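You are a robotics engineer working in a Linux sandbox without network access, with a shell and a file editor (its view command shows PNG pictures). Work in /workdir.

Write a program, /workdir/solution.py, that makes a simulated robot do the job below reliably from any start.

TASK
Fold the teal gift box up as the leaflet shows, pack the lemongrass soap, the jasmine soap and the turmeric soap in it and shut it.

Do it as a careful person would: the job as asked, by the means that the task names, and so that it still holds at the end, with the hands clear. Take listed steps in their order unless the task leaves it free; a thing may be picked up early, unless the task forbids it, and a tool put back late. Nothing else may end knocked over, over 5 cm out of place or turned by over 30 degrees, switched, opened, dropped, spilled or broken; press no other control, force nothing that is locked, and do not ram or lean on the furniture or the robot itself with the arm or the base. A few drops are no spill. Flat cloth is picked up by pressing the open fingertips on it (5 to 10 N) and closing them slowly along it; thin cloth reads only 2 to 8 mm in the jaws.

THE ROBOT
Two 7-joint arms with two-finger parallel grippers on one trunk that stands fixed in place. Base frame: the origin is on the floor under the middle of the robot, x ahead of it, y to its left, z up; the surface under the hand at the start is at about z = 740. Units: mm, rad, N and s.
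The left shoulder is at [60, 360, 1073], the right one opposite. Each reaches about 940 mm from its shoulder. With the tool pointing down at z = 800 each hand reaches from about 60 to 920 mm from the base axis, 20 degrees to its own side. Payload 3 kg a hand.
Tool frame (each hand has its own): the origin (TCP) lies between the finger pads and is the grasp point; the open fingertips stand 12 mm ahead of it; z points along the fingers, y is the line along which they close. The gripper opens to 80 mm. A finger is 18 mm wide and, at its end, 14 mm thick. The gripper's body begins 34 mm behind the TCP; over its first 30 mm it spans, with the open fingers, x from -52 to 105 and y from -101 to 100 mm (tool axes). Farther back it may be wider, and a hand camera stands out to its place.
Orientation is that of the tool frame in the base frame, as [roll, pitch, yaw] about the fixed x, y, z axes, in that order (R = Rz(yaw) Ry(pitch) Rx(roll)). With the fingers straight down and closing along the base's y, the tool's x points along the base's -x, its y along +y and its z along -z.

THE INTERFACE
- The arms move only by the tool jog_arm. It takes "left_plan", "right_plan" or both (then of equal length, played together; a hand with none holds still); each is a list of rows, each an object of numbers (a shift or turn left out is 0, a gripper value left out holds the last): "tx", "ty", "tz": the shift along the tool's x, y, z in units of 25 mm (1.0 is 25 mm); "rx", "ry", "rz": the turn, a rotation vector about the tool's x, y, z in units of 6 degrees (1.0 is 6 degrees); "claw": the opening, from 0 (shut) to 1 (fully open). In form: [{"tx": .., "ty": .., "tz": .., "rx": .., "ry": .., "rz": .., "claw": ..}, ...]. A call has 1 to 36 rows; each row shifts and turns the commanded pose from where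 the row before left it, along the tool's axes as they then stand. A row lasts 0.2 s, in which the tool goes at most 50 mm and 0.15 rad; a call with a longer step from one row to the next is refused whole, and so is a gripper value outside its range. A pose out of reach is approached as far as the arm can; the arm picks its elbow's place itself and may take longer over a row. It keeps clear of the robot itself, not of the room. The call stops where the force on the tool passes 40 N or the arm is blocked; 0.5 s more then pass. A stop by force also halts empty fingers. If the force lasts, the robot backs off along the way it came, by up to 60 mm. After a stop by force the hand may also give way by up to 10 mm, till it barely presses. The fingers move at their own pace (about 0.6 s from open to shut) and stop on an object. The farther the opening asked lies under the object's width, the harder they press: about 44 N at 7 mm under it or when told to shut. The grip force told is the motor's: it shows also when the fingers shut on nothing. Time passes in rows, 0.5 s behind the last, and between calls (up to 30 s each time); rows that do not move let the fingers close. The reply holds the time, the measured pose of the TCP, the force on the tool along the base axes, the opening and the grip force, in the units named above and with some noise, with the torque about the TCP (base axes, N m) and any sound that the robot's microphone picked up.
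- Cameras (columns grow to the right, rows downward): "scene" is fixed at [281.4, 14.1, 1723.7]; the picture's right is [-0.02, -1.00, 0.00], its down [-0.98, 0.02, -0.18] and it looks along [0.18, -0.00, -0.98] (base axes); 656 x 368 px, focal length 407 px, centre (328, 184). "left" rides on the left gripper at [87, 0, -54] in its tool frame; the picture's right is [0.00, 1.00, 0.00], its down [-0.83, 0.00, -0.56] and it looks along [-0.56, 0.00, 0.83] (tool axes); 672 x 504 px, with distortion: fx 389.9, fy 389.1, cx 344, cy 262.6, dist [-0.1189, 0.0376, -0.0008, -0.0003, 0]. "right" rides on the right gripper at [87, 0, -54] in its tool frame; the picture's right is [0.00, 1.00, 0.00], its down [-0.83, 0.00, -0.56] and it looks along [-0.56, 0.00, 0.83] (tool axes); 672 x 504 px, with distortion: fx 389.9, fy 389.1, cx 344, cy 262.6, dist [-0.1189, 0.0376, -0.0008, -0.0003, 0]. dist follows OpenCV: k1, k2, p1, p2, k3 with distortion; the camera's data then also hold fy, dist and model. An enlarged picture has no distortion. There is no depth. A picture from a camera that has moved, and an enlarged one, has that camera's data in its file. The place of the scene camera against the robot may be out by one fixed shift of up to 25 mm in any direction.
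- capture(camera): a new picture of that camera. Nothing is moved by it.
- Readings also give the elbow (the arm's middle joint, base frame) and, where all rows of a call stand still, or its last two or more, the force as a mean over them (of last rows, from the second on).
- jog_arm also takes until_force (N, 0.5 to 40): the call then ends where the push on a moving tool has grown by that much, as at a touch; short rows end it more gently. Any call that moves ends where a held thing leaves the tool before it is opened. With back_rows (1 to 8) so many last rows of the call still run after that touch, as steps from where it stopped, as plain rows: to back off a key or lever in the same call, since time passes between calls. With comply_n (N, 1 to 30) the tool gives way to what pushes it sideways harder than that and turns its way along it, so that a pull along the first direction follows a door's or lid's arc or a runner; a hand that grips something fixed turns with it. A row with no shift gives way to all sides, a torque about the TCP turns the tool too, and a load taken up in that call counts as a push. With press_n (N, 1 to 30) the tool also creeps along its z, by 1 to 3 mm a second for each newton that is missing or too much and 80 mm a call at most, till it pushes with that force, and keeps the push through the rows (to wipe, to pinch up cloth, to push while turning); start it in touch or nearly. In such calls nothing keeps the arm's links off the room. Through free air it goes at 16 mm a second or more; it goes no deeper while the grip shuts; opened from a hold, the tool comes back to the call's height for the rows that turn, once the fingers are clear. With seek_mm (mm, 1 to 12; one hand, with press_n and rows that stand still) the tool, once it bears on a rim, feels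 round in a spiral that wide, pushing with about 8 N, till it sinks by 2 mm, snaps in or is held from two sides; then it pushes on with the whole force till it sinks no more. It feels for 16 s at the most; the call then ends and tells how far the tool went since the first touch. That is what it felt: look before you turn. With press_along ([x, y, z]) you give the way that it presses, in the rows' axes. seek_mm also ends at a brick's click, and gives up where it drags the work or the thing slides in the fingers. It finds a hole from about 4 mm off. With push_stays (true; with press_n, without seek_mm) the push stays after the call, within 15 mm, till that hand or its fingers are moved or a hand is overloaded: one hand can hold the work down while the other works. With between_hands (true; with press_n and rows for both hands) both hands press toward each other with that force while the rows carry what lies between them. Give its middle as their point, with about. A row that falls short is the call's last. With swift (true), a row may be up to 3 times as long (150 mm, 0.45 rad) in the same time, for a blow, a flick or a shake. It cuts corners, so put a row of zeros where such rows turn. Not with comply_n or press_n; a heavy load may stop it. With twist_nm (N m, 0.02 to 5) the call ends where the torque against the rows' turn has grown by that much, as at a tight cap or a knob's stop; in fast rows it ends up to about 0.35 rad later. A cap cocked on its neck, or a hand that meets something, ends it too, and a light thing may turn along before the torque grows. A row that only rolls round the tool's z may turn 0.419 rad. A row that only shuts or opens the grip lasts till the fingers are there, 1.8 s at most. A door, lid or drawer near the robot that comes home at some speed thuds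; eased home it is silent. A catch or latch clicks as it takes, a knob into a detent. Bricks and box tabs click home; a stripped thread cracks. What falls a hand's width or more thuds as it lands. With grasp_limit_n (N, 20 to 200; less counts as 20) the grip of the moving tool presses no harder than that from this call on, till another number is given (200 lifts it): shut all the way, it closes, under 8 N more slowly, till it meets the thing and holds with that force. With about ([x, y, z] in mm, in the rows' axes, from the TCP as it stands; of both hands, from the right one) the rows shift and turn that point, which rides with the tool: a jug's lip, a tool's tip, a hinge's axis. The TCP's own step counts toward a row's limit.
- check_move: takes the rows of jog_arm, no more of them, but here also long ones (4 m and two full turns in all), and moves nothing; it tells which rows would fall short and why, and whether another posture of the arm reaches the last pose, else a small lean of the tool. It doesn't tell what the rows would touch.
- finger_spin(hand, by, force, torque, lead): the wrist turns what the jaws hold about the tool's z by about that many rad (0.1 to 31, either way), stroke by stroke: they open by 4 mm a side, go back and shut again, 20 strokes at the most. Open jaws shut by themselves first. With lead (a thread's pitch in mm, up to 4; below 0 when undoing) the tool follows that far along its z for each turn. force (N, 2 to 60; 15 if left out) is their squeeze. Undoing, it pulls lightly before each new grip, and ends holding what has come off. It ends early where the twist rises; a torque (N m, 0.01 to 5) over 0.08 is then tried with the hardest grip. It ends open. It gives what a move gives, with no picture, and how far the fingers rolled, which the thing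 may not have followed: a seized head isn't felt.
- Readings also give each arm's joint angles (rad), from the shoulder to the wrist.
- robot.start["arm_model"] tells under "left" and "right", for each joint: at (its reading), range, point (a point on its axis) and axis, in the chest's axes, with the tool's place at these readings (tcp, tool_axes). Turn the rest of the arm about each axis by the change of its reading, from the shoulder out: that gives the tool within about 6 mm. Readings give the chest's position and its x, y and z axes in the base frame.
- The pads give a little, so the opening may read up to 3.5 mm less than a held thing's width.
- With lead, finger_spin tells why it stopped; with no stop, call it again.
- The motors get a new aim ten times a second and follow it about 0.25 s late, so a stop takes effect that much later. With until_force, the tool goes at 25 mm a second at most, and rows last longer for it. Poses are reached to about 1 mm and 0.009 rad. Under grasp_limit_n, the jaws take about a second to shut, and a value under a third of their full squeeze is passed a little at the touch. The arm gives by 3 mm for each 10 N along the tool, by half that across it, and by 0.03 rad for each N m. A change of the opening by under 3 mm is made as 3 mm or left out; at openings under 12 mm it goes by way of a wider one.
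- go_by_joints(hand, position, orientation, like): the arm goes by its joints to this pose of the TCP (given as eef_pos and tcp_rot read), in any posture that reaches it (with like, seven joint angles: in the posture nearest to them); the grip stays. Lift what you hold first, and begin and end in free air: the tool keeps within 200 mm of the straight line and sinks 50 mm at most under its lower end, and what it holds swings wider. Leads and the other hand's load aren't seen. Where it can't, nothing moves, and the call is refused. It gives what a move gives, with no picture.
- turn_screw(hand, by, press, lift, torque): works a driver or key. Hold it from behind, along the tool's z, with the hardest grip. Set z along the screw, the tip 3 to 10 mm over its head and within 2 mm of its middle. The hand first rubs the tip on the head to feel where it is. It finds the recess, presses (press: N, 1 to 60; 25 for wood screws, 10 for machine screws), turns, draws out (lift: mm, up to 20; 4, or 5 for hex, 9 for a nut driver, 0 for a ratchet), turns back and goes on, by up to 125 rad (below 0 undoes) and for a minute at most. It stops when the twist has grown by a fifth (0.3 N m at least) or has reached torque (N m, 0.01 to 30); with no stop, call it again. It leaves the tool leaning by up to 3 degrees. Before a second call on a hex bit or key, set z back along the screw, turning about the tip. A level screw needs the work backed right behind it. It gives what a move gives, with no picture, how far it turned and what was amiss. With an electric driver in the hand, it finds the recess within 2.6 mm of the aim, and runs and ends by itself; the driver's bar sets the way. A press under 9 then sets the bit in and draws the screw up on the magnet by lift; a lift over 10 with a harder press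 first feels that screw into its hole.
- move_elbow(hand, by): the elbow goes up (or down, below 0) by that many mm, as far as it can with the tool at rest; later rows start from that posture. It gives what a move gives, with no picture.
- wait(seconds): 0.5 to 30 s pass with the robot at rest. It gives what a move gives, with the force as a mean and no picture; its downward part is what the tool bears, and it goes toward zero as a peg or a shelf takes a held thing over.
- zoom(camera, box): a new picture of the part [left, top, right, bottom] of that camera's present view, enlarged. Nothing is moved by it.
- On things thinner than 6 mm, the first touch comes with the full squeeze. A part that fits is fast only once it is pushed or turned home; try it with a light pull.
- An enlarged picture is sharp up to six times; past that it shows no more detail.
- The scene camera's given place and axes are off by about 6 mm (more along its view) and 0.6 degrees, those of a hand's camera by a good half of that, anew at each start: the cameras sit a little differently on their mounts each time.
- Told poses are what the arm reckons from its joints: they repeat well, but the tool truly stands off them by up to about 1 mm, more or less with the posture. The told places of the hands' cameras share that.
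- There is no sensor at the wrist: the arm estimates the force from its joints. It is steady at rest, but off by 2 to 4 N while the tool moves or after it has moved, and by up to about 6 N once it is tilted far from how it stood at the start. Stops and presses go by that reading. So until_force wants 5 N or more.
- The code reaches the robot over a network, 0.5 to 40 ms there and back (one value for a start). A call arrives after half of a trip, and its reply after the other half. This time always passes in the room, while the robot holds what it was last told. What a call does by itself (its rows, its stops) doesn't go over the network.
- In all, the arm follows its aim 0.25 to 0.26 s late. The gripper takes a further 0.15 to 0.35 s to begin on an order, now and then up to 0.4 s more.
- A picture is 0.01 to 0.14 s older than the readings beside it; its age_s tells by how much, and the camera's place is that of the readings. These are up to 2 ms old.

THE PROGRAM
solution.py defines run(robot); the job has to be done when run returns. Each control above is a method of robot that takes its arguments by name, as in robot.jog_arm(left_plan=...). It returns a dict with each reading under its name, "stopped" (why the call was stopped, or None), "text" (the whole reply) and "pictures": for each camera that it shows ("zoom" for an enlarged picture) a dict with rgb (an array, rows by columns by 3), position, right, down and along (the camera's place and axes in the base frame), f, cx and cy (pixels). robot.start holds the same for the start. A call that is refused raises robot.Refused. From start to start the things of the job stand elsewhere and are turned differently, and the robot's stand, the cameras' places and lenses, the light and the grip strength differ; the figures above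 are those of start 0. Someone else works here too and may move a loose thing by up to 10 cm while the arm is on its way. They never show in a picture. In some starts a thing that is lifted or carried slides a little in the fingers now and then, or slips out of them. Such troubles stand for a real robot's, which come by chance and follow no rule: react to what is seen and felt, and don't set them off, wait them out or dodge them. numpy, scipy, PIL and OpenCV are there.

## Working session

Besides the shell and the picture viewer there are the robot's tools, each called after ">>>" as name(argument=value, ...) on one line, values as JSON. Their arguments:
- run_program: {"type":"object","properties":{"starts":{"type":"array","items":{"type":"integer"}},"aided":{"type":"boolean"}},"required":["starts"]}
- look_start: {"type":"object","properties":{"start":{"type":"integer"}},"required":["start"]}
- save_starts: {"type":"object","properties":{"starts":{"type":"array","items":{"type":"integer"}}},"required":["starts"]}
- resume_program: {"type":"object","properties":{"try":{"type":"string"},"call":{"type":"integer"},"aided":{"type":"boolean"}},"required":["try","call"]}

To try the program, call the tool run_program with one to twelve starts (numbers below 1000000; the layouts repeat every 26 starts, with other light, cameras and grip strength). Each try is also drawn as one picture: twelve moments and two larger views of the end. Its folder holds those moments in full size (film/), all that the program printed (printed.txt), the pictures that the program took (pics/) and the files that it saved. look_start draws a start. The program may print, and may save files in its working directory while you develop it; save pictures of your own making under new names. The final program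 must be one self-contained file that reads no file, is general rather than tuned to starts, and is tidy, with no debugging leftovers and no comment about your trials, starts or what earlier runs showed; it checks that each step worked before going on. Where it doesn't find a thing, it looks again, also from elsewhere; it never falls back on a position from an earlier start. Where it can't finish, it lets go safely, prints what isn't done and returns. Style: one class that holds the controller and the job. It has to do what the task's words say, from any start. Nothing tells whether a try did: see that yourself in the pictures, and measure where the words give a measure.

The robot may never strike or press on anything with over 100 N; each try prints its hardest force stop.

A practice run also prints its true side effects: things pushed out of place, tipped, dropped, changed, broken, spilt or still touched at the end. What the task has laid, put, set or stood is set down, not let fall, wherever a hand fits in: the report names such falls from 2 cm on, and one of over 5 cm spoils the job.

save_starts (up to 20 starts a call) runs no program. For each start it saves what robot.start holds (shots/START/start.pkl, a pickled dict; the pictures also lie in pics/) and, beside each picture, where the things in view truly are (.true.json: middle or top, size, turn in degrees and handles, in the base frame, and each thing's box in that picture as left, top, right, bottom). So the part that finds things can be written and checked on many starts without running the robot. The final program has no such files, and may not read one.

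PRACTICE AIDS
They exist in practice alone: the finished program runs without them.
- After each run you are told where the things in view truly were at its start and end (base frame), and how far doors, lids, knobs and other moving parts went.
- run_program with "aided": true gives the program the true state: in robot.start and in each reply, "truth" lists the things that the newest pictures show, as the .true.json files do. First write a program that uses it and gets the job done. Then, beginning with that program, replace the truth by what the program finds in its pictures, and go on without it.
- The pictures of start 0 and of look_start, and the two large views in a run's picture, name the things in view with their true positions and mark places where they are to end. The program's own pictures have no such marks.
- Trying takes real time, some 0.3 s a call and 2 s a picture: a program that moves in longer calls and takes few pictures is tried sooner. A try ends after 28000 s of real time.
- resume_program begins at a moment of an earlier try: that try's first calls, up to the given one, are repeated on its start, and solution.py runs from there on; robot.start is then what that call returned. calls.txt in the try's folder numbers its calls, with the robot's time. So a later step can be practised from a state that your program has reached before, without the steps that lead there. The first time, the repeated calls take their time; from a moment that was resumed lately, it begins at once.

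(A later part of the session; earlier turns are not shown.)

```bash
cd /workdir && sed -n 255,640p src/job.py
```

```text
                return self.pose(hand)[2]
        raise RuntimeError(f"the {hand} hand finds no footing")

    def arm_shape(self, hand, joints):
        """The TCP, the tool's axes and the elbow's outward swing at these joint angles."""
        model = self.arm_model[hand]
        axes, origin, points = np.eye(3), np.array(self.reading["chest position"], float), []
        for point, axis, at, joint in zip(np.array(model["point"]), np.array(model["axis"]), model["at"], joints):
            points.append(axes @ point + origin)
            turn = turned(unit(axis) * np.degrees(joint - at))
            origin, axes = origin + axes @ (point - turn @ point), axes @ turn
        reach, elbow = unit(points[4] - points[0]), points[3] - points[0]
        up = unit((0, 0, 1) - reach * reach[2])
        swing = np.degrees(np.arctan2(SIDE[hand] * elbow @ np.cross(up, reach), elbow @ up))
        return axes @ model["tcp"] + origin, axes @ np.array(model["tool_axes"]).T, swing

    def set_elbow(self, hand, y=None):
        """Turn the elbow out for work at a y near the middle, to keep the forearms apart; else up, clear of the walls."""
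        joints = self.reading[hand + "_joint angles"]
        swing = 0 if y is None else np.interp(max(SIDE[hand] * y, SIDE[hand] * self.aim[hand][1]), (140, 300), (46, 0))
        if swing - 15 < self.arm_shape(hand, joints)[2] < max(swing + 5, 18):
            return
        self.rise(hand, 270, 35)    # the hand dips and sways on the way
        axes = attitude(self.aim[hand])
        tcp = self.aim[hand][:3] - (*(SIDE[hand] * self.split), -TABLE) - TIP * axes[:, 2]

        def miss(trial):
            position, tool, now = self.arm_shape(hand, trial)
            return np.r_[position - tcp, 200 * Rotation.from_matrix(tool @ axes.T).as_rotvec(), 0.3 * (now - swing)]

        low, high = np.array(self.arm_model[hand]["range"]).T + [[0.1], [-0.1]]
        seed = np.r_[np.array([-0.4, 0.9, 1.0, 0, -1.3, 0]) * swing / 50 + (0, 0, 0, 2.3, 0, 0.8), joints[6]]
        like = least_squares(miss, np.clip(seed, low + 0.01, high - 0.01), bounds=(low, high)).x
        try:
            self.reading = self.robot.go_by_joints(hand=hand, position=tcp.tolist(), like=like.tolist(),
                                                   orientation=Rotation.from_matrix(axes).as_euler("xyz").tolist())
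        except self.robot.Refused:
            return
        if self.reading["stopped"]:
            self.aim[hand] = self.pose(hand)
            raise RuntimeError(self.reading["stopped"])

    def stand_by(self):
        """Take both hands to where they wait, high beside the box, with their cameras on it."""
        for hand in sorted(SIDE, key=lambda hand: -self.aim[hand][2]):
            step = self.to(30, SIDE[hand] * 125, 180, SIDE[hand] * 90, claw=80, frame=(*self.place[:2], 0))
            self.approach(hand, step)
            self.set_elbow(hand, step["pose"][1])
            if self.aim[hand][2] > 181:
                self.go(hand, step)

    def stand_back(self, x, ys):
        """Take the hands high up to these ys, where their cameras overlook the table."""
        self.move({hand: self.ascent(hand, 270, 35) for hand in ys})
        for hand in ys:
            self.set_elbow(hand)
        self.move({hand: [self.to(x, y, 400, SIDE[hand] * 90, (0, -SIDE[hand] * 15), claw=80, frame=BASE)]
                   for hand, y in ys.items()})

    def let_go(self):
        """Put back a soap that is still held, open the fingers and take both hands up and apart."""
        for hand in SIDE:
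            self.aim[hand] = self.pose(hand)
        if self.load and self.holds(self.load[0]):
            hand, origin = self.load
            self.rise(hand, 61)
            self.go(hand, self.shifted(origin, (0, 0, 61 - origin["pose"][2]), pace=20), may_stop=True)
            self.lower(hand, origin)
        self.load = None
        for hand in sorted(SIDE, key=lambda hand: -self.aim[hand][2]):
            for _ in range(3):
                here, width = {"pose": self.aim[hand]}, self.reading[hand + "_grip_width"]
                climb, aside = max(20, 180 - here["pose"][2]), max(0, 150 - SIDE[hand] * here["pose"][1])
                steps = [self.shifted(here, (0, 0, z), pace=pace, claw=min(80, width + more))
                         for z, pace, more in ((0, 4, 8), (8, 4, 16), (18, 4, 36), (climb, 10, 80))]
                stop = self.go(hand, *steps, self.shifted(steps[-1], (0, SIDE[hand] * aside, 0), pace=20), may_stop=True)
                if not stop:
                    break
                if "reach" in stop or "other arm" in stop:     # too near a part of the robot itself
                    point, (z, azimuth) = self.aim[hand][:2], self.aim[hand][2:4]
                    point = point + 40 * unit((550, SIDE[hand] * 300) - point)
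                    self.go(hand, self.to(*point, z + 15, azimuth, pace=10, frame=BASE), may_stop=True)

    # ------------------------------------------------------------------ pictures

    def look(self, hand):
        """A picture from a hand's camera, with the kind of each pixel and its amount of teal."""
        view = dict(self.robot.capture(camera=hand)["pictures"][hand], hand=hand)
        self.sort_pixels(view, self.pose(hand), self.reading[hand + "_grip_width"])
        return view

    def sort_pixels(self, view, pose, opening):
        image = cv2.GaussianBlur(view["rgb"].astype(np.float32), (0, 0), 0.8)
        colour = np.log((image[..., ::2] + 3) / (image[..., 1:2] + 3))
        kind = ((colour[..., None, :] - COLOURS) ** 2).sum(-1).argmin(-1).astype(np.uint8)
        # The lamp's gloss pales a colour but leaves the differences of its parts.
        light = image.sum(-1)
        red, green, blue = np.moveaxis(image, -1, 0)
        warmth, redness = (np.percentile(np.r_[(red - other)[kind == WOOD], 60], 90) for other in (blue, green))
        kind[(kind == WHITE) & (red - blue > 0.47 * warmth)] = WOOD
        kind[(kind == WHITE) & (np.minimum(green - red, green - blue) > 0.17 * warmth)] = GREEN
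        kind[(kind == WHITE) & (blue - red > 0.3 * warmth) & (green - red > 0.6 * (blue - red) + 0.1 * warmth)] = TEAL
        kind[(kind == WOOD) & (red - green > 1.25 * redness)] = ORANGE
        kind[(kind == ORANGE) & (red - green < 0.65 * redness)] = DARK
        kind[(light < 45) | ((kind == WHITE) & (light < 0.75 * np.median(light)))] = DARK
        rimmed = np.zeros_like(kind)    # under strong gloss, only the rim of the orange soap differs from wood
        for rim in cv2.findContours(np.uint8(kind == ORANGE), cv2.RETR_EXTERNAL, cv2.CHAIN_APPROX_SIMPLE)[0]:
            cv2.fillConvexPoly(rimmed, cv2.convexHull(rim), 1)
        kind[(kind == WOOD) & (rimmed > 0) & (light > np.median(light))] = ORANGE
        for sign in SIDE.values():
            corners = np.array([(x, sign * (opening / 2 + y), z) for x in (-9.5, 9.5)
                                for y, z in ((-1, 0), (14, 0), (-1, -20), (27, -28), (6, -48), (29, -48))])
            hull = cv2.convexHull(self.project(view, pose[:3] + corners @ attitude(pose).T).astype(np.int32))
            cv2.fillConvexPoly(kind, hull, HIDDEN)
        view.update(kind=kind, teal=image @ np.float32([-0.72, 0.5, 0.5]))

    def camera(self, view):
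        """The camera's place over the table and its axes, corrected for how it sits on the hand."""
        hand, axes = view["hand"], np.column_stack([view["right"], view["down"], view["along"]])
        eye = view["position"] + axes @ self.mount[hand][:3] + (*(SIDE[hand] * self.split), -TABLE)
        return eye, axes @ turned(self.mount[hand][3:])

    def project(self, view, points):
        """The pixels at which points (x, y, z over the table) appear."""
        eye, axes = self.camera(view)
        seen = (points - eye) @ axes
        x, y = np.clip(np.moveaxis(seen[..., :2] / np.maximum(seen[..., 2:], 1), -1, 0), -3, 3)
        k1, k2, p1, p2, k3 = view.get("dist", (0,) * 5)
        r2 = x * x + y * y
        bulge = 1 + r2 * (k1 + r2 * (k2 + r2 * k3))
        x, y = x * bulge + 2 * p1 * x * y + p2 * (r2 + 2 * x * x), y * bulge + 2 * p2 * x * y + p1 * (r2 + 2 * y * y)
        pixels = np.stack([view["f"] * x + view["cx"], view.get("fy", view["f"]) * y + view["cy"]], -1)
        return (pixels - 0.5).astype(np.float32)

    def kinds_at(self, view, points):
        return cv2.remap(view["kind"], self.project(view, points), None, cv2.INTER_NEAREST, borderValue=HIDDEN)

    def chart(self, views, height):
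        """The kinds of pixel on a level plane, each from the nearest view that shows it, and the plane's grid."""
        xs, ys = np.arange(120, 1040, 4.0), np.arange(-620, 621, 4.0)
        grid = np.stack(np.meshgrid(xs, ys, height, indexing="ij"), -1)[:, :, 0]
        kinds = np.array([self.kinds_at(view, grid) for view in views])
        away = np.array([np.linalg.norm(grid - self.camera(view)[0], axis=-1) for view in views])
        return np.take_along_axis(kinds, (away + 1e4 * (kinds == HIDDEN)).argmin(0)[None], 0)[0], grid

    def overlap(self, views, worths, shapes):
        """The worth of all pixels that some convex shapes cover, and their number."""
        total = area = 0.0
        for view, worth in zip(views, worths):
            canvas = np.zeros(worth.shape, np.uint8)
            for corners in shapes:
                hull = cv2.convexHull(np.round(16 * self.project(view, corners)).astype(np.int32))
                cv2.fillConvexPoly(canvas, hull, 1, shift=4)
            covered = cv2.countNonZero(canvas)
            total += cv2.mean(worth, canvas)[0] * covered
            area += covered
        return total, area

    def match(self, views, worth, shapes_at, seeds, stride):
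        """The place near one of the seeds at which a shape best covers its colours, and their mean and total worth."""
        worths = [cv2.GaussianBlur(np.float32(worth)[view["kind"]], (0, 0), 1.5) for view in views]

        def cost(place):
            return -self.overlap(views, worths, shapes_at(place))[0]

        fits = [minimize(cost, seed, method="Nelder-Mead", options={
            "initial_simplex": seed + np.vstack([np.zeros(3), stride * np.eye(3)]), "xatol": 0.3, "fatol": 20})
            for seed in sorted(np.array(seeds, float), key=cost)[:4]]
        best = min(fits, key=lambda fit: fit.fun).x
        total, area = self.overlap(views, worths, shapes_at(best))
        return np.array([*best[:2], wrap(best[2])]), total / max(area, 1), total

    # ------------------------------------------------------------------ the box's model

    def build_model(self):
        """Each panel's crease, corners and faces, and points along all edges."""
        self.hinge, self.corners, self.faces = {}, {}, {}
        owners, points, tangents, inwards = [], [], [], []
        for index, (name, (_, outline)) in enumerate(PANELS.items()):
            flat = np.array([(u, v, 0.0) for u, v in outline])
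            spans = np.roll(flat, -1, 0) - flat
            normals = unit(np.cross(spans, (0, 0, 1)))
            normals *= np.sign(normals[0] @ (flat[0] - flat.mean(0)))
            creases = [np.array(other[:2]) for key, (parent, other) in PANELS.items() if name in (key, parent)]
            folded = [any(np.abs((ends - start[:2]) @ normal[:2]).max() < 0.6
                          and np.linalg.norm(ends[1] - ends[0]) > 0.6 * np.linalg.norm(span) for ends in creases)
                      for start, span, normal in zip(flat, spans, normals)]
            self.hinge[name] = flat[0] + (0, 0, BOARD / 2), np.cross((0, 0, 1), normals[0])
            self.corners[name] = np.vstack([flat, flat + (0, 0, BOARD)])
            self.faces[name] = (np.vstack([normals, (0, 0, -1), (0, 0, 1)]),
                                np.r_[(normals * flat).sum(1), 0, BOARD], np.r_[folded, True, True])
            for start, span, normal in zip(flat, spans, normals):
                count = max(1, int(np.linalg.norm(span) / 5))
                for share in (np.arange(count) + 0.5) / count:
                    for z in (0, BOARD):
                        owners.append(index)
                        points.append(start + share * span + (0, 0, z))
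                        tangents.append(unit(span))
                        inwards.append(-normal)
        self.edge_points = tuple(map(np.array, (owners, points, tangents, inwards)))

    def panel_poses(self, place, angle):
        """The axes and origin of each panel, as two arrays."""
        poses = {None: (turned((0, 0, place[2])), np.array([*place[:2], 0]))}
        for name, (parent, _) in PANELS.items():
            (axes, origin), (point, axis) = poses[parent], self.hinge[name]
            turn = turned(axis * angle[name])
            poses[name] = axes @ turn, origin + axes @ (point - turn @ point)
        return tuple(np.array([poses[name][part] for name in PANELS]) for part in (0, 1))

    def box_shapes(self, place, angle=None):
        return [corners @ axes.T + origin
                for corners, axes, origin in zip(self.corners.values(), *self.panel_poses(place, angle or self.angle))]

    def cast(self, poses, eye, targets):
        """For rays from the eye to targets: how much of the way they meet the box, and whether it is teal there."""
        nearest, teal = np.full(len(targets), np.inf), np.zeros(len(targets), bool)
        for (normals, levels, printed), axes, origin in zip(self.faces.values(), *poses):
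            slope = (targets - eye) @ axes @ normals.T + 1e-9
            way = (levels - normals @ ((eye - origin) @ axes)) / slope
            entries = np.where(slope < 0, way, 0)
            entry = entries.max(1)
            hit = entry < np.minimum(np.where(slope > 0, way, np.inf).min(1), nearest)
            nearest[hit], teal[hit] = entry[hit], printed[entries.argmax(1)[hit]]
        return nearest, teal

    def find_edges(self, view, angle, reach, only="floor"):
        """Where the picture shows the edges at which the model's teal ends.

        Gives the edge points that should be in view, how far off each was found (in mm or, from afar, in pixels;
        nan if not within reach), the plane through the camera in which it lies, and whether it runs along u.
        """
        poses = self.panel_poses(self.place, angle)
        owners, points, tangents, inwards = self.edge_points
        family = [only]
        for name, (parent, _) in PANELS.items():
            family += [name] * (parent in family)
        chosen = np.flatnonzero(np.isin(list(PANELS), family)[owners])
        points, tangents, inwards = (np.einsum("nij,nj->ni", poses[0][owners[chosen]], vectors[chosen])
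                                     for vectors in (points, tangents, inwards))
        points += poses[1][owners[chosen]]
        eye, axes = self.camera(view)
        depth = np.linalg.norm(points - eye, axis=1)
        pixel = depth / view["f"]
        out = unit(np.cross(points - eye, tangents))
        out *= np.where((out * inwards).sum(1) > 0, -1, 1)[:, None]
        keep = self.kinds_at(view, (points - 2.5 * pixel[:, None] * out)[None])[0] != HIDDEN
        for offset in (-1, 1, -2.5, 2.5):
            way, teal = self.cast(poses, eye, (points + offset * pixel[:, None] * out)[keep])
            keep[keep] = ~teal if offset > 0 else teal & (np.abs(way - 1) * depth[keep] < 8)
        if not keep.any():
            return chosen[keep], np.zeros(0), np.zeros((0, 3)), np.zeros(0, bool)
        chosen, points, tangents, out, pixel = (part[keep] for part in (chosen, points, tangents, out, pixel))

        offsets = np.maximum(reach, 3 * pixel)[:, None] * np.linspace(-1, 1, 61)

        def across(pixels):
            return points[:, None] + (offsets + pixels * pixel[:, None])[..., None] * out[:, None]

        inner, before, after, outer = (cv2.remap(view["teal"], self.project(view, across(pixels)), None, cv2.INTER_LINEAR)
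                                       for pixels in (-2, -0.7, 0.7, 2))
        inside, outside = self.kinds_at(view, across(-2)), self.kinds_at(view, across(2))
        fall = before - after
        peak = (fall >= np.roll(fall, 1, 1)) & (fall > np.roll(fall, -1, 1))
        peak &= (inside == TEAL) & (outside != HIDDEN) & (outer < 0.55 * inner) & (fall > 0.25 * (inner - outer))
        peak[:, [0, -1]] = False
        best = np.where(peak, np.abs(offsets), np.inf).argmin(1)
        miss = np.where(peak.any(1), offsets[np.arange(len(best)), best], np.nan)
        planes = unit(np.cross(points + np.nan_to_num(miss)[:, None] * out - eye, tangents)) @ axes
        telling = peak.any(1) | (np.isin(inside[:, 30], (TEAL, WOOD)) & np.isin(outside[:, 30], (TEAL, WOOD)))
        lengthwise = np.abs(tangents[:, :2] @ ray(self.place[2])) > 0.7
        return tuple(part[telling] for part in (chosen, miss / np.maximum(pixel, 1), planes, lengthwise))

    def fit_box(self, views, reaches=(7, 4, 2.5)):
        """Fit the box's place and creases to pictures, at first the cameras' mounts too; tells whether they agree."""
        free = list(self.creased)
        before = np.r_[self.place, self.split, [self.angle[name] for name in free]]
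        likely, slack, share = before, [30] * 3 + [0.5] * 2 + [3] * len(free), 0.55
        if not self.calibrated:
            before, likely = np.r_[before, self.mount["left"], self.mount["right"]], np.r_[before, np.zeros(12)]
            slack, share, reaches = slack + ([3.5] * 3 + [0.35] * 3) * 2, 0.82, (14, 9, *reaches)

        def adopt(values):
            self.place, self.split = np.array([*values[:2], wrap(values[2])]), values[3:5]
            self.angle = {**self.angle, **dict(zip(free, values[5:]))}
            if not self.calibrated:
                self.mount = dict(zip(SIDE, values[-12:].reshape(2, 6)))

        def errors(values, edges, scale):
            adopt(values)
            axes, origins = self.panel_poses(self.place, self.angle)
            parts = [(values - likely) / slack]
            for view, (chosen, found, planes, _) in zip(views, edges):
                owners = self.edge_points[0][chosen]
                points = np.einsum("nij,nj->ni", axes[owners], self.edge_points[1][chosen]) + origins[owners]
                eye, camera = self.camera(view)
                miss = (((points - eye) @ camera) * planes).sum(1)[np.isfinite(found)]
                parts.append(scale * np.sign(miss) * np.sqrt(np.log1p((miss / scale) ** 2)))
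            return np.concatenate(parts)

        values = before
        for reach in reaches:
            edges = [self.find_edges(view, self.angle, reach) for view in views]
            values = least_squares(errors, values, args=(edges, reach / 3), max_nfev=15).x
            adopt(values)
        edges = [self.find_edges(view, self.angle, 3) for view in views]
        miss, lengthwise = (np.concatenate([edge[part] for edge in edges]) for part in (1, 3))
        close = np.abs(np.nan_to_num(miss, nan=9)) < 2
        self.agreement = [(close[group].sum(), group.sum()) for group in (lengthwise, ~lengthwise)]  # dev
        if close.sum() < 40 or any(group.sum() > 30 and close[group].mean() < share for group in (lengthwise, ~lengthwise)):
            adopt(before)
            return False
        for hand, sign in SIDE.items():
            self.aim[hand] = self.aim[hand] + np.r_[sign * (self.split - before[3:5]), 0, 0, 0, 0]
        return True

    def read_creases(self, views, states):
        """Adopt that one of several states, each some panels' angles, which best agrees with the pictures."""
        worths = [BOX_WORTH[view["kind"]] for view in views]

        def agreement(state):
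            angle = {**self.angle, **state}
            misses = np.concatenate([self.find_edges(view, angle, 4, next(iter(state)))[1] for view in views])
            covered = self.overlap(views, worths, self.box_shapes(self.place, angle))[0]
            return (np.exp(-(np.nan_to_num(misses, nan=9) / 2) ** 2) - 0.35).sum() + covered / 200

        self.angle.update(max(states, key=agreement))
        self.creased += [name for name in states[0] if name not in self.creased]

    # ------------------------------------------------------------------ finding things

    def overview(self, x=550, outs=(380, 200)):
        views = []
        for out in outs:
            self.stand_back(x, {hand: sign * out for hand, sign in SIDE.items()})
            views += [self.look(hand) for hand in SIDE]
        return views

    def find_table(self, views):
        """The table's near edge, and how far it is free before the leaflet or the wall."""
        kinds, grid = self.chart(views, 0)
        xs, ys = grid[:, 0, 0], grid[0, :, 1]
        middle = kinds[:, np.abs(ys) < 400]
        rows = np.isin(middle, (WOOD, TEAL)).sum(1) > 0.6 * np.maximum((middle != HIDDEN).sum(1), 20)
        self.front_edge = xs[np.convolve(rows, np.ones(10), "valid").argmax()]
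        wood = cv2.morphologyEx(np.uint8(kinds == WOOD), cv2.MORPH_OPEN, np.ones((2, 2)))
        wood_beyond = cv2.dilate(wood, np.ones((30, 1)), anchor=(0, 0))
        white = cv2.morphologyEx(np.uint8(kinds == WHITE), cv2.MORPH_OPEN, np.ones((3, 3)))
        blocked = (white > wood_beyond) & (xs > self.front_edge + 400)[:, None]
        blocked[-1] = True
        self.far_edge = ys, cv2.medianBlur(np.float32(xs[blocked.argmax(0)])[None], 5)[0]

    def room(self, y, spread):
        """The x up to which the table is free between y - spread and y + spread."""
        ys, xs = self.far_edge
        return xs[np.abs(ys - np.clip(y, ys[0], ys[-1])) <= spread].min()

    def find_box(self, views):
        """Look for the box anywhere on the table."""
        kinds, grid = self.chart(views, BOARD)
        teal = np.uint8((kinds == TEAL) & (grid[..., 0] < self.far_edge[1]))
        count, labels, stats, _ = cv2.connectedComponentsWithStats(cv2.morphologyEx(teal, cv2.MORPH_CLOSE, np.ones((3, 3))))
        if count < 2:
            return False
        middle = grid[labels == 1 + stats[1:, cv2.CC_STAT_AREA].argmax()].mean(0)[:2]
        corners = np.vstack(self.box_shapes(BASE))[:, :2]
        offset = (corners.min(0) + corners.max(0)) / 2
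        seeds = [(*(middle - placed((0, 0, yaw), offset)), yaw) for yaw in range(0, 360, 15)]
        place, share, _ = self.match(views, BOX_WORTH, self.box_shapes, seeds, 12)
        if share < 0.4:
            return False
        self.place = place
        return self.fit_box(views, reaches=(12, 7, 4))

    def measure(self, views, states=()):
        """Find the box where it was or else anywhere, in one of these states; tells whether it was found."""
        place, angle = self.place, dict(self.angle)
        guesses = [{}, *states[::len(states) // 4 + 1], *[{"floor": 0}] * (self.stance() == "lid")]
        for find, guess in [(self.fit_box, {})] + [(self.find_box, guess) for guess in guesses]:
            self.angle.update(guess)
            found = find(views)
            if states:
                self.read_creases(views, states)
                found = self.fit_box(views)
            if found:
                return True
```

```bash
cd /workdir && sed -n 640,1085p src/job.py
```

```text
                return True
            self.place, self.angle = place, dict(angle)
        return False

    def confirm(self):
        """Make sure, just before touching it, that the box is still where it was; a held soap blocks its hand's view."""
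        views = [self.look(hand) for hand in ([OTHER[self.load[0]]] if self.load else SIDE)]
        if not self.fit_box(views):
            place, share, _ = self.match(views, BOX_WORTH, self.box_shapes, [self.place], 8)
            if share < 0.25 or (np.abs(place - self.place) > (5, 5, 3)).any():
                raise RuntimeError("the box has moved")

    def survey(self, states=()):
        """Find the box and the loose soaps from high up, and from other places if one does not show."""
        for x in (550, 430, 660):
            views = self.overview(x)
            if not self.creased:
                self.find_table(views)
            if not self.measure(views, states):
                missing = "the box"
                continue
            missing = " and ".join(f"the {name} soap" for name in self.loose() if not self.find_soap(views, name))
            if not missing:
                return
        raise RuntimeError(f"{missing} cannot be found")

    def calibrate(self):
        """Learn how the cameras sit on the hands from several views of the flat blank."""
        for x in (550, 430, 660):
            views = self.overview(x)
            self.find_table(views)
            if not self.find_box(views):
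                continue
            frame = (*placed(self.place, (MIDDLE, 0)), 0)
            for hand, sign in SIDE.items():
                self.stand_back(500, {OTHER[hand]: -sign * max(380, 330 - sign * frame[1])})
                for azimuth, lean, distance in ((90, -20, 330), (10, -12, 280), (90, 5, 230), (170, 0, 280)):
                    step = self.to(0, 0, 0, sign * azimuth, lean * ray(sign * azimuth), claw=80, frame=frame)
                    eye = np.array([87, 0, -54 - TIP]) + distance * np.array([-0.56, 0, 0.83])
                    self.go(hand, self.shifted(step, -attitude(step["pose"]) @ eye))
                    views.append(self.look(hand))
            if self.fit_box(views):
                self.calibrated = True
                return
        raise RuntimeError("the flat box cannot be found")

    def find_soap(self, views, name, near=None):
        """Look for a soap, anywhere or near a point; tells whether it was found."""
        colour = SOAPS[name][0]
        kinds, grid = self.chart(views, 18)
        own = np.float32(kinds == colour)
        score = cv2.GaussianBlur(own * (grid[..., 0] > self.front_edge), (0, 0), 5, borderType=cv2.BORDER_CONSTANT)
        if colour == WHITE:     # neither the band of another soap nor the leaflet or a wall
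            score -= cv2.GaussianBlur(np.float32(np.isin(kinds, (GREEN, ORANGE))), (0, 0), 5)
            score -= 1.5 * cv2.blur(own, (37, 37), borderType=cv2.BORDER_REPLICATE)
        score[grid[..., 0] > np.minimum(self.far_edge[1] - 15, self.room(0, 110) + 30)] = 0
        if near is not None:
            score[np.linalg.norm(grid[..., :2] - near, axis=-1) > 130] = 0
        for _ in range(3):
            if score.max() < 0.15:
                break
            middle = grid.reshape(-1, 3)[score.argmax(), :2]
            if self.fit_soap(views, name, middle):
                return True
            score[np.linalg.norm(grid[..., :2] - middle, axis=-1) < 70] = 0
        return False

    def fit_soap(self, views, name, middle):
        """Fit a soap near a point, lying flat or else standing on its edge; tells whether it fits."""
        poses, top = self.panel_poses(self.place, self.angle), np.array([(*middle, SOAP_HEIGHT)])
        clear = [view for view in views if self.cast(poses, self.camera(view)[0], top)[0][0] > 1] or views
        worth = np.array([-1, -1, 0.25, -1, -1, -0.2, 0])    # white may be gloss
        worth[SOAPS[name][0]] = 1
        floor, low = (BOARD, 18) if self.in_tray(middle) else (0, 0)    # the walls hide its sides
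        seeds = [(*placed((*middle, yaw), (u, v)), yaw)
                 for yaw in range(0, 180, 15) for u in range(-24, 25, 12) for v in (-9, 0, 9)]

        def fit(on_edge):
            """Match the two ends that the soap's paper band leaves bare."""
            width, height = (SOAP_HEIGHT, SOAP_WIDTH) if on_edge else (SOAP_WIDTH, SOAP_HEIGHT)
            end = np.array([(u, v) for u in (SOAP_BAND, SOAP_LENGTH - 1) for v in (1 - width, width - 1)] * 2) / 2
            heights = floor + np.repeat((low, height), 4)
            return self.match(clear, worth, lambda place: [np.c_[placed(place, way * end), heights] for way in (1, -1)],
                              seeds, 6)

        on_edge = len(views) == 1 and self.on_edge[name]    # one picture cannot tell
        place, share, total = fit(on_edge)
        if len(views) > 1 and share < 0.72:
            upright = fit(True)
            if upright[1] > max(share + 0.08, 0.42) and upright[2] > 1.08 * total:
                (place, share, _), on_edge = upright, True
        self.share = share  # dev
        if share < 0.35:
            return False
        self.soaps[name], self.on_edge[name] = place, on_edge
        return True

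    def in_tray(self, point):
        return self.locked() and bool((np.abs(within(self.place, point)) < (58, 95)).all())

    def loose(self):
        return [name for name in SOAPS if name not in self.packed]

    def cluttered(self, views):
        """Whether a soap lies where the hands work."""
        kinds, grid = self.chart(views, 18)
        soap = cv2.blur(np.float32(np.isin(kinds, (WHITE, GREEN, ORANGE))), (9, 9)) > 0.75
        u, v = np.abs(within(self.place, grid[soap, :2])).T
        x = grid[soap, 0]
        return bool(((v < 170) & ((u > 70) | (v > 105)) & (x > self.front_edge + 30) & (x < self.room(0, 200) - 20)).any())

    # ------------------------------------------------------------------ moving soaps

    def holds(self, hand):
        return self.reading[hand + "_grip_width"] > 15 and self.reading[hand + "_grasp_force"] > 5

    def from_shoulder(self, point):
        """The way to a point on the table from the shoulder on its side."""
        model = self.arm_model["left" if point[1] > 0 else "right"]
        return point[:2] - np.add(self.reading["chest position"], model["point"][0])[:2]

    def cramped(self, point, margin=0):
        """Whether a point is too near a shoulder for an upright hand."""
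        return np.linalg.norm(self.from_shoulder(point)) < 315 + margin

    def obstacles(self, name):
        """Points on the box's raised edges and round the tops of the soaps other than this one."""
        owners, points = self.edge_points[:2]
        axes, origins = self.panel_poses(self.place, self.angle)
        points = np.einsum("nij,nj->ni", axes[owners], points) + origins[owners]
        square = np.array([ray(angle) / np.abs(ray(angle)).max() for angle in range(0, 360, 9)])
        rim = square * (SOAP_LENGTH, SOAP_WIDTH) / 2
        tops = [np.insert(placed(place, rim), 2, SOAP_HEIGHT, 1) for other, place in self.soaps.items() if other != name]
        return np.vstack([points[points[:, 2] > 2 * BOARD], *tops])

    def choose_grip(self, hand, name, grips):
        """The azimuth and lean at which to take a soap, and which of the grips, each a span and an opening, has room."""
        place, obstacles = self.soaps[name], self.obstacles(name)
        way, lean = unit(self.from_shoulder(place)), 25 * self.cramped(place)
        heading = np.degrees(np.arctan2(way[1], way[0]))

        def merit(choice):
            azimuth, grip = choice
            frame, blocks = (*place[:2], azimuth), HAND + np.outer((1, 0, 0), (0, 0, grip[1] / 2, 0))
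            along, across = within(frame, obstacles[:, :2]).T
            gap = min(np.max([start - along, along - end, np.abs(across) - half, z - obstacles[:, 2]], 0).min(initial=6)
                      for start, end, half, z in blocks)
            leaflet = min(self.room(y, 12) + 0.4 * z - x for *ends, half, z in blocks
                          for x, y in placed(frame, [(end, sign * half) for end in ends for sign in SIDE.values()]))
            return (6 * gap + min(leaflet, 25) - 5 * grips.index(grip) - 0.02 * abs(azimuth - SIDE[hand] * 90)
                    - 5 * lean * ray(azimuth) @ way)

        choices = [(place[2] + turn, grip) for grip in grips
                   for turn in range(90 * (grip[0] == SOAP_LENGTH) - 540, 541, 180)]
        azimuth, grip = max((choice for choice in choices if 0 < SIDE[hand] * (choice[0] - heading) < 230), key=merit)
        return azimuth, -lean * ray(azimuth), *grip

    def grasp(self, name, grips, height):
        """Take a soap with one of these grips, with the fingertips so high over its base; gives the hand."""
        on_edge = self.on_edge[name]
        for _ in range(4):
            before = self.soaps[name]
            hand = "left" if before[1] > 0 else "right"
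            azimuth, lean, span, opening = self.choose_grip(hand, name, END_GRIPS if on_edge else grips)
            self.stand_back(self.station() + 130, {OTHER[hand]: -SIDE[hand] * 260})
            self.rise(hand, 150)
            self.set_elbow(hand)
            self.go(hand, self.to(*self.aim[hand][:3], azimuth, lean, frame=BASE))
            self.approach(hand, self.to(*before[:2], 100, azimuth, lean, claw=80, frame=BASE), height=130)
            if not self.find_soap([self.look(hand)], name, before[:2]):
                self.go(hand, self.to(*before[:2], 170, azimuth, lean, frame=BASE))
                if not self.find_soap([self.look(hand)], name, before[:2]):
                    raise RuntimeError(f"the {name} soap is gone")
            place = self.soaps[name]
            turn = wrap(place[2] - before[2], 180)
            if np.linalg.norm((place - before)[:2]) < 12 and abs(turn) < 12:
                break
        else:
            raise RuntimeError(f"the {name} soap does not lie still")
        height = BOARD * self.in_tray(place[:2]) + (20 if on_edge else height)
        step = self.to(*place[:2], height, azimuth + turn, placed((0, 0, turn), lean), pace=3, claw=opening, frame=BASE)
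        self.go(hand, self.shifted(step, (0, 0, 45 + 12 * on_edge - height), pace=15), STILL)
        self.go(hand, step, until_force=10)
        self.go(hand, {"claw": 0}, STILL, STILL, grasp_limit_n=30)
        if abs(self.reading[hand + "_grip_width"] - span) > 6:
            raise RuntimeError(f"the {name} soap is not in the fingers")
        self.load = hand, {**step, "claw": None}
        return hand

    def carry(self, hand, *steps):
        if self.go(hand, *steps, may_stop=True) or not self.holds(hand):
            raise RuntimeError("a soap has slipped or met something")

    def lower(self, hand, step):
        """Lower a soap to a step's pose, or till it bears on something; gives the height that is left."""
        self.go(hand, self.shifted(step, (0, 0, 5), pace=5), self.shifted(step, (0, 0, -0.7), pace=1), STILL,
                until_force=10, may_stop=True)
        return self.pose(hand)[2] - step["pose"][2]

    def put(self, hand, step, opening):
        """Set the soap that the hand holds down at a step's pose."""
        if self.lower(hand, step) > 8:
            raise RuntimeError("a soap does not go down to its place")
        self.go(hand, {"claw": opening}, STILL, grasp_limit_n=200)
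        self.load = None
        self.rise(hand, 50, pace=6)
        self.rise(hand, 130)

    def put_aside(self, hand, name):
        """Lay the soap that the hand has taken flat on the nearest spot where it is in nobody's way."""
        (x, y, z, azimuth, *lean), sign, on_edge = self.aim[hand], SIDE[hand], self.on_edge[name]
        others = [self.soaps[other][:2] for other in self.loose() if other != name]
        spots = [(u, sign * v) for u in np.arange(self.room(0, 500) - 165, max(self.front_edge + 70, 290), -20)
                 for v in range(340 if on_edge else 280, 501, 20)]
        spots.sort(key=lambda spot: np.hypot(spot[0] - x, spot[1] - y))
        spot = next((spot for spot in spots if all(np.linalg.norm(other - spot) > 120 for other in others)
                     and not self.in_the_way(spot, margin=20)), None)
        if spot is None:
            raise RuntimeError(f"there is no room for the {name} soap")

        def at(x, y, z, pace=25):
            return self.to(x, y, z, azimuth, lean, pace=pace, frame=BASE)

        floor = BOARD * self.in_tray((x, y))
        high = z - floor + (46 if self.creased else 32)
        self.carry(hand, at(x, y, high, 10), at(min(x, spot[0]), y, high), at(*spot, high))
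        step = at(*spot, z - floor)
        if on_edge:     # tilted past its balance, it lies down
            step = self.to(*spot, 23, sign * 90, (0, -sign * 42), frame=BASE)
            self.carry(hand, self.shifted(step, (0, 0, 25)))
        self.put(hand, step, 80)
        self.soaps[name], self.on_edge[name] = np.array([*spot, 0 if on_edge else self.soaps[name][2]]), False

    # ------------------------------------------------------------------ moving the box

    def stance(self):
        """How the box lies: flat till its back wall is folded, then on its lid with the tray in the air, or on its floor."""
        return "flat" if self.angle["back wall"] < 15 else "lid" if self.angle["floor"] > 15 else "floor"

    def station(self, stance=None):
        """The x at which the box is worked on: on the table, within reach, with room for the hands before the leaflet."""
        room, edge = self.room(0, 110), self.front_edge
        near = min(room - 353, max(440, edge + 20))
        return {"flat": min(room - 275, max(480, edge + 182)), "lid": near,
                "floor": max(near, 350, edge + 68)}[stance or self.stance()]

    def next_place(self, place, stride, swing):
        """Where to slide the box next on its way to the station, or None if it is there.

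        A box that is far off is first drawn back from the leaflet, then centred, then turned.
        """
        if self.is_shut() or (np.abs(place - (self.station(), 0, 0)) < (9, 20, 4)).all():
            return None
        here = np.array([*placed(place, (MIDDLE, 0)), place[2]])
        goal = np.array([self.station() + MIDDLE, 0, 0])
        if abs(here[1]) > 60 or abs(here[2]) > 10:
            goal[0] = min(goal[0], self.room(0, 240) - 240)
            if here[0] > goal[0] + 20:
                goal[1:] = here[1:]
            elif abs(here[1]) > 40:
                goal[2] = here[2]
        way = goal - here
        goal = here + way / max(1, np.hypot(*way[:2]) / stride, abs(way[2]) / swing)
        return np.array([*placed(goal, (-MIDDLE, 0)), goal[2]])

    def in_the_way(self, point, margin=0):
        """Whether a soap here would be under the working hands, near the leaflet or a shoulder, or on the box's way."""
        x, y = point
        if abs(y) < 220 + margin or x > self.room(y, 110) - 140 - margin or self.cramped(point, margin):
            return True
        outline = cv2.convexHull(np.float32(np.vstack(self.box_shapes(BASE))[:, :2]))
        place = self.next_place(self.place, 15, 5)
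        while place is not None:
            if cv2.pointPolygonTest(outline, within(place, point).tolist(), True) > -55 - margin:
                return True
            place = self.next_place(place, 15, 5)
        return False

    def slide_box(self, goal):
        """Slide the box to a place under the fingertips of both hands, which go a little farther as they creep."""
        u, apart = (0, 62) if self.creased else (MIDDLE, 85)

        def at(hand, share, z):
            start, end = placed(self.place, (u, 0)), placed(goal, (u, 0))
            frame = (*(start + share * (end - start)), (share - 0.55) * (goal[2] - self.place[2]))
            return self.to(0, SIDE[hand] * apart, z, SIDE[hand] * 90, (5, SIDE[hand] * 8), pace=6, claw=12, frame=frame)

        self.stand_by()
        for hand in SIDE:
            self.set_elbow(hand, SIDE[hand] * max(SIDE[hand] * at(hand, share, 0)["pose"][1] for share in (0, 1)))
        self.move({hand: [{**at(hand, 0, 170), "pace": 35, "claw": 80}] for hand in SIDE})
        self.confirm()
        self.move({hand: [{**at(hand, 0, 50), "pace": 25}] for hand in SIDE})
        for hand in SIDE:
            self.land(hand, at(hand, 0, BOARD + 2.5), 16)
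        self.move({hand: [*(at(hand, share, self.aim[hand][2]) for share in np.linspace(0.1, 1.15, 8)), STILL]
                   for hand in SIDE})
        self.move({hand: self.ascent(hand, 90) for hand in SIDE})

    def carry_tray(self, place, *stops, slant=0):
        """Take the tray by its front wall to a place and through some stops, each a tilt and the seconds to stay."""
        hand = "left" if self.place[1] > -20 else "right"
        sign = SIDE[hand]

        def at(back=0, pace=12, claw=None):
            axes, origin = (part[0] for part in self.panel_poses(self.place, self.angle))
            tool = axes @ attitude((0, 0, 0, sign * 90, 0, sign * slant))
            tip = axes @ (-58.5, sign * 20, 22) + origin - back * tool[:, 2]
            return {"pose": pose_of(hand, tip, tool), "pace": pace, "claw": claw}

        self.stand_back(self.station() + 130, {OTHER[hand]: -sign * 260})
        self.set_elbow(hand)
        self.approach(hand, at(70, claw=26), height=190)
        self.confirm()
        self.go(hand, at(35), at(pace=6), {"claw": 17})
        self.pinch(hand, "front wall")
        for tilt, seconds in stops:
            path = []
            for state in np.linspace([*self.place, self.angle["floor"]], [*place, tilt], 24):
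                self.place, self.angle["floor"] = state[:3], state[3]
                path.append(at())
            self.go(hand, *path, STILL)
            self.pause(seconds)
        self.go(hand, {"claw": 26}, STILL, at(30, 6), at(70))

    def arrange(self):
        """Clear the soaps out of the way and bring the box to its station."""
        for _ in range(16):
            for name in self.loose():
                if self.in_the_way(self.soaps[name][:2]) and not self.in_tray(self.soaps[name][:2]):
                    self.put_aside(self.grasp(name, ALL_GRIPS, 6), name)
            goal = self.next_place(self.place, 130, 60)
            if goal is None:
                return
            if self.locked():
                self.carry_tray(goal, (self.angle["floor"], 1))
            else:
                self.slide_box(goal)
            self.place = goal
            views = self.overview(outs=(200,))
            if not self.measure(views):
                self.survey()
        raise RuntimeError("the box does not follow the hand")

    def settle(self, states=(), upset=False):
        """See to it that the box is at its station with room round it, and tell in which of these states it is."""
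        for _ in range(6):
            try:
                if upset:
                    self.survey(states)
                    self.arrange()
                self.stand_by()
                views = [self.look(hand) for hand in SIDE]
                if self.measure(views, states) and not self.cluttered(views) and not self.strayed():
                    return views
            except self.troubles as trouble:
                print("While arranging things:", trouble)
                self.let_go()
            upset = True
        raise RuntimeError("the box cannot be brought to where it is worked on")

    def strayed(self):
        return not self.is_shut() and (np.abs(self.place - (self.station(), 0, 0)) > (16, 35, 8)).any()

    # ------------------------------------------------------------------ folding

    def hold(self, hand, u, v, opening, force=22):
        """Pin the box down with the fingertips of one hand."""
        def step(z):
            return self.to(u, v, z, SIDE[hand] * 90, (0, SIDE[hand] * 8), claw=opening)

        if self.aim[hand][2] < 10:      # it only shifts its hold
            self.approach(hand, step(15), height=15)
        else:
            self.approach(hand, step(75))
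            self.confirm()
        self.land(hand, step(BOARD + 1.1), force)

    def pinch(self, hand, name):
        self.go(hand, {"claw": 0}, STILL)
        if self.reading[hand + "_grip_width"] < BOARD / 3:
            raise RuntimeError(f"the {name} is not in the fingers")

    def lift_edge(self, hand, name, step, width, angles, sag=0.0):
        """Press a finger's back against the edge of a flat panel and turn the panel up by friction.

        step(out, z) puts the finger's back so far out from the crease.  Gives the table's height and
        how much farther out than expected the edge was felt.
        """
        outward = unit((step(1, 0)["pose"] - step(0, 0)["pose"])[:2])

        def leaning(out, z, pace=6):
            """The hand leans a little, for two fingertips that rub on the table together chatter."""
            return {"pose": step(out, z + 0.7)["pose"] - (0, 0, 0, 0, *(3 * outward)), "pace": pace, "claw": 0}

        self.approach(hand, leaning(width + 6, 10), height=75)
        table = self.land(hand, leaning(width + 6, 0), 0) - 0.7
        if not angles:
            return table, 0
        self.go(hand, leaning(width + 6, table + 0.6), leaning(width - 1.5, table + 0.6, 2),
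                leaning(width - 3.5, table - 0.8, 1.5), STILL)
        give = (self.aim[hand] - self.pose(hand))[:3]
        shift, preload = -3.5 - give[:2] @ outward, max(-give[:2] @ outward, self.preload[name])
        self.preload[name] += 0.8       # should the edge slip off, the finger presses harder next time
        path = []
        for angle in angles:
            (cos, sin), radius, fade = ray(angle), width - sag * angle, 1 - angle / 120
            path.append(leaning(shift + radius * cos + 1.5 * sin - preload * fade,
                                table + radius * sin + 1.5 * (1 - cos) + give[2] * fade - angle / 15))
        self.go(hand, *path, STILL)
        return table, shift

    def fold_up(self, hand, name, hinge, azimuth, grab, seconds, *holds):
        """Turn a panel up at a point of its crease, get a finger behind it and bend it over, grab mm from the crease.

        The other hand pins the box with the first of the holds for the lifting and with the last for the bending.
        """
        outward = -self.faces[name][0][0, :2]
        width = ((self.corners[name][:, :2] - hinge) @ outward).max()
        final, shift = self.bend[name.split()[-1]], 0

        def step(out, z, pace=6):
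            return self.to(*(hinge + outward * (out + shift + FINGER)), z, azimuth, pace=pace)

        def behind(angle):
            cos, sin = ray(angle)
            if angle <= 90:
                return step(width * cos + 1.5 * sin - 2.5 * cos ** 2,
                            max(table + 1.5, 1.5 * (1 - cos) + width * (sin - 1) + grab))
            return step(grab * cos + 1.5 * sin, 1.5 * (1 - cos) + grab * sin)

        self.hold(OTHER[hand], *holds[0])
        table, shift = self.lift_edge(hand, name, step, width, range(4, 41, 4) if self.angle[name] < 10 else ())
        self.go(hand, step(width + 5, max(table + 2, self.pose(hand)[2] - 4)), step(width + 5, table + 1.5), STILL)
        for hold in holds[1:]:
            self.hold(OTHER[hand], *hold)
        self.go(hand, *map(behind, np.arange(15, final, 6)), behind(final), STILL, STILL)
        self.pause(seconds)
        self.go(hand, *map(behind, np.arange(final, 90, -12)), step(max(16, width * ray(final / 2)[0]), grab + 2, 8),
                step(24, 60, 15))

    def fold_side(self, hand):
        sign = SIDE[hand]
        self.fold_up(hand, f"{hand} side", np.array([-22, sign * 96.5]), sign * 180, 27, 8, (28, -sign * 50, 80))
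        self.angle.update({f"{hand} front ear": -12, f"{hand} back ear": -12})
```

```bash
cd /workdir && cat src/t_log.py src/t_opt.py src/t_exp2.py; cat tools/build.py; cat tools/tr.sh
```

```text
# ---- development logging (not part of the final program)
import pickle, sys, time, os
_SH={'floor':'TILT','right side':'RS','left side':'LS','right front ear':'RFE','left front ear':'LFE','right back ear':'RBE','left back ear':'LBE','front wall':'FW','wall top':'WT','inner wall':'IW','back wall':'BW','lid':'LID','right wing':'RW','left wing':'LW','flap':'FL'}
_PIV={'RS':(0,-96.5),'LS':(0,96.5),'FW':(-61.5,0),'BW':(61.5,0)}
_FLAT={'WT':((-100.5,0),'FW'),'IW':((-107.5,0),'FW WT'),'LID':((100.5,0),'BW'),'FL':((213.5,0),'BW LID'),'RW':((157.3,-91.85),'BW LID'),'LW':((157.3,91.85),'BW LID'),
      'RFE':((-58.3,-116.8),'RS'),'LFE':((-58.3,116.8),'LS'),'RBE':((58.2,-116.8),'RS'),'LBE':((58.2,116.8),'LS')}
def _f(x,n=1): return '['+' '.join(f'{a:.{n}f}' for a in x)+']'
class _Log:
    def __init__(s,robot,n0=0):
        s.r=robot; s.start=robot.start; s.Refused=robot.Refused; s.n=n0; s.ang={}; s.soap={}; s.tp=None; s.box=None; s.job=None; s.f=open('log.txt','w'); s.note(robot.start); s.last={}; s.clock=0
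    def w(s,t): s.f.write(t+'\n'); s.f.flush()
    def note(s,r):
        A=[];B=[]; T=r.get('truth') or []
        for t in T:
            n=t['name']
            if n=='teal gift box': s.box=t; A.append((0,0)); B.append(t['centre'][:2])
            elif 'now' in t: s.ang[_SH[n[14:].replace('lid wing','wing').replace('lid flap','flap')]]=t['now']
            elif 'soap' in n: s.soap[n.split()[0]]=t
        for t in T:
            if 'now' in t:
                k=_SH[t['name'][14:].replace('lid wing','wing').replace('lid flap','flap')]
                if k in _PIV: A.append(_PIV[k]); B.append(t['pivot'][:2])
                elif all(abs(s.ang.get(x,90))<2 for x in _FLAT[k][1].split()): A.append(_FLAT[k][0]); B.append(t['pivot'][:2])
        if len(A)>=3:
            A=np.array(A,float);B=np.array(B,float); a=A-A.mean(0); b=B-B.mean(0)
            y=np.degrees(np.arctan2((a[:,0]*b[:,1]-a[:,1]*b[:,0]).sum(),(a*b).sum())); s.tp=np.r_[B.mean(0)-placed((0,0,y),A.mean(0)),y]
        elif s.box: s.tp=np.r_[s.box['centre'][:2],s.box['yaw']+90]
    def where(s):
        f=sys._getframe(2); o=[]
        while f and len(o)<2:
            if f.f_code.co_name not in('move','go','<listcomp>','pause','look','call','wrapped','attempt'): o.append(f'{f.f_code.co_name}:{f.f_lineno}')
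            f=f.f_back
        return '<'.join(o)
    def err(s):
        j=s.job
        return '' if s.tp is None else 'err'+_f([*within(s.tp,j.place[:2]),wrap(j.place[2]-s.tp[2])])
    def __getattr__(s,name):
        def call(**kw):
            try: r=getattr(s.r,name)(**kw)
            except s.Refused as e: s.w(f'REFUSED {name} {s.where()} {e}'); s.n+=0; raise
            s.n+=1; s.note(r); j=s.job; s.clock=r.get('clock',s.clock)
            if name!='capture':
                keep=j.reading; j.reading=r; o=f"{s.n} {r['clock']:.0f}s {s.where()} "
                for h in SIDE:
                    if h+'_plan' in kw or name!='jog_arm':
                        p=j.pose(h); o+=f"{h[0].upper()}{_f([*within(j.place,p[:2]),p[2]])}a{p[3]:.0f} F{_f(r[h+'_wrist_force'],0)} w{r[h+'_grip_width']:.0f}/{r[h+'_grasp_force']:.0f} s{j.arm_shape(h,r[h+'_joint angles'])[2]:.0f}y{abs(r[h+'_elbow'][1]):.0f} "
                j.reading=keep
                ch={k:v for k,v in s.ang.items() if abs(v-s.last.get(k,0))>1.4}; s.last.update(ch)
                o+=s.err()+(f" t{s.box['tilt']}" if s.box and s.box['tilt'] else '')+' '+' '.join(f'{k}{v:.0f}' for k,v in ch.items())
                ex=[l for l in r['text'].split('\n') if l and not l.startswith(('left','right','clock','chest','stops so'))]
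                s.w(o+(' !! '+str(ex)[:260] if ex else '')+(' STOP '+r['stopped'][:110] if r['stopped'] else ''))
            return r
        return call
def _patch(name,after):
    orig=getattr(GiftBoxJob,name)
    def wrapped(self,*a,**k):
        r=orig(self,*a,**k); after(self,self.robot,r,*a,**k); return r
    setattr(GiftBoxJob,name,wrapped)
def _look(j,L,v,hand):
    v['n']=L.n; os.makedirs('views',exist_ok=True)
    pickle.dump(({k:x for k,x in v.items() if k not in('kind','teal','rgb')},j.pose(hand),j.reading[hand+'_grip_width'],L.tp,dict(L.ang),dict(L.soap),j.place,dict(j.angle),list(j.creased),j.mount,j.split),open(f'views/{L.n}.pkl','wb'))
_patch('look',_look)
_patch('fit_box',lambda j,L,r,views,**k:L.w(f"   fit {[v['n'] for v in views]} {r} {[(int(a),int(b)) for a,b in j.agreement]} {_f(j.place)} {L.err()} sp{_f(j.split)} "+' '.join(f"{_SH[n]}{j.angle[n]:.0f}/{L.ang.get(_SH[n],0):.0f}" for n in j.creased if abs(j.angle[n]-L.ang.get(_SH[n],-99))>2.5 or n==j.creased[-1])))
_patch('read_creases',lambda j,L,r,views,S:L.w("   read "+' '.join(f"{_SH[n]} {j.angle[n]:.0f}/{L.ang.get(_SH[n])}" for n in S[0])))
_patch('find_table',lambda j,L,r,views:L.w(f"   table edge {j.front_edge} room {j.room(0,110)} {j.room(0,240)} {j.room(0,620)}"))
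def _soap(j,L,r,views,n,near=None):
    t=L.soap.get(n); p=j.soaps[n] if r else None
    L.w(f"   soap {n} {[v['n'] for v in views]} {r} "+('EDGE ' if r and j.on_edge[n] else '')+(f"{_f(p)}" if r else '')+(f" err{_f([*(p[:2]-t['centre'][:2]),wrap(p[2]-t['yaw']+90,180)])} z{t['centre'][2]-740:.0f}" if r and t else ''))
_patch('find_soap',_soap)
_patch('cluttered',lambda j,L,r,views:r and L.w('   CLUTTERED'))
_patch('let_go',lambda j,L,r:L.w('   LET GO'))
RESUME=None; LAST=99
def run(robot):
    first=0
    if RESUME:
        st=pickle.load(open(f'/workdir/runs/{RESUME[0]}/state{RESUME[1]}.pkl','rb')); robot.start.setdefault('arm_model',st['job']['arm_model']); first=RESUME[-1]
    L=_Log(robot,st['n'] if RESUME else 0); j=GiftBoxJob(L); L.job=j
    if RESUME: j.__dict__.update({k:v for k,v in st['job'].items() if k not in('bend','locked','preload')}); L.ang={**st['ang'],**L.ang}; j.on_edge=j.on_edge or dict.fromkeys(j.soaps,False)
    steps=j.steps()[:LAST+1]; out=[]
    def wrap_step(i,label,method):
        def go(*a):
            pickle.dump({'n':L.n,'ang':L.ang,'job':{k:v for k,v in j.__dict__.items() if k not in('robot','troubles','reading','steps','hinge','corners','faces','edge_points')}},open(f'state{i}.pkl','wb'))
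            L.w(f'=== {i} {label} (call {L.n})'); method(*a)
        return go
    j.steps=lambda:[(s[0],wrap_step(i,s[0],s[1]),*s[2:]) for i,s in enumerate(steps)][first:]
    j.run(); L.w('=== end'); print(L.n,'calls',' '.join(f'{k}{v:.0f}' for k,v in L.ang.items()))

RESUME=('085_start127',8); LAST=8
def _fb(s,stance):
    for top,low in ((64,26),(70,29),(76,32),(82,35)):
        s.robot.w(f'-- top {top}')
        s.carry_tray((s.station("lid"),0,0),(top,8),(low,1)); s.pause(3)
        s.angle.update({"floor":low+3,"back wall":low+3}); s.settle(BACK_STATES)
GiftBoxJob.rest_on=_fb
import sys
s=open('/workdir/src/job.py').read()
if len(sys.argv)==1: s=''.join(l for l in s.splitlines(True) if not l.rstrip().endswith('# dev'))
for f in sys.argv[1:]: s+='\n\n'+open('/workdir/src/'+f).read()
open('/workdir/solution.py','w').write(s); compile(s,'solution.py','exec')
#!/bin/bash
# show troubles with context
f=runs/$1/log.txt
grep -n -B${2:-3} -A${3:-1} "passed its limit\|out of reach\|REFUSED\|LET GO" $f | grep -v "let_go" | sed -e 's/!! \[.\(stopped in row [0-9]* ([a-z]* hand)\): the force on the tool/!! \1/' | cut -c1-${4:-235}
```

```bash
cd /workdir && echo "RESUME=('085_start127',8); LAST=99" > src/t_exp2.py && ./py tools/build.py t_log.py t_exp2.py
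```

```text
(no output)
```

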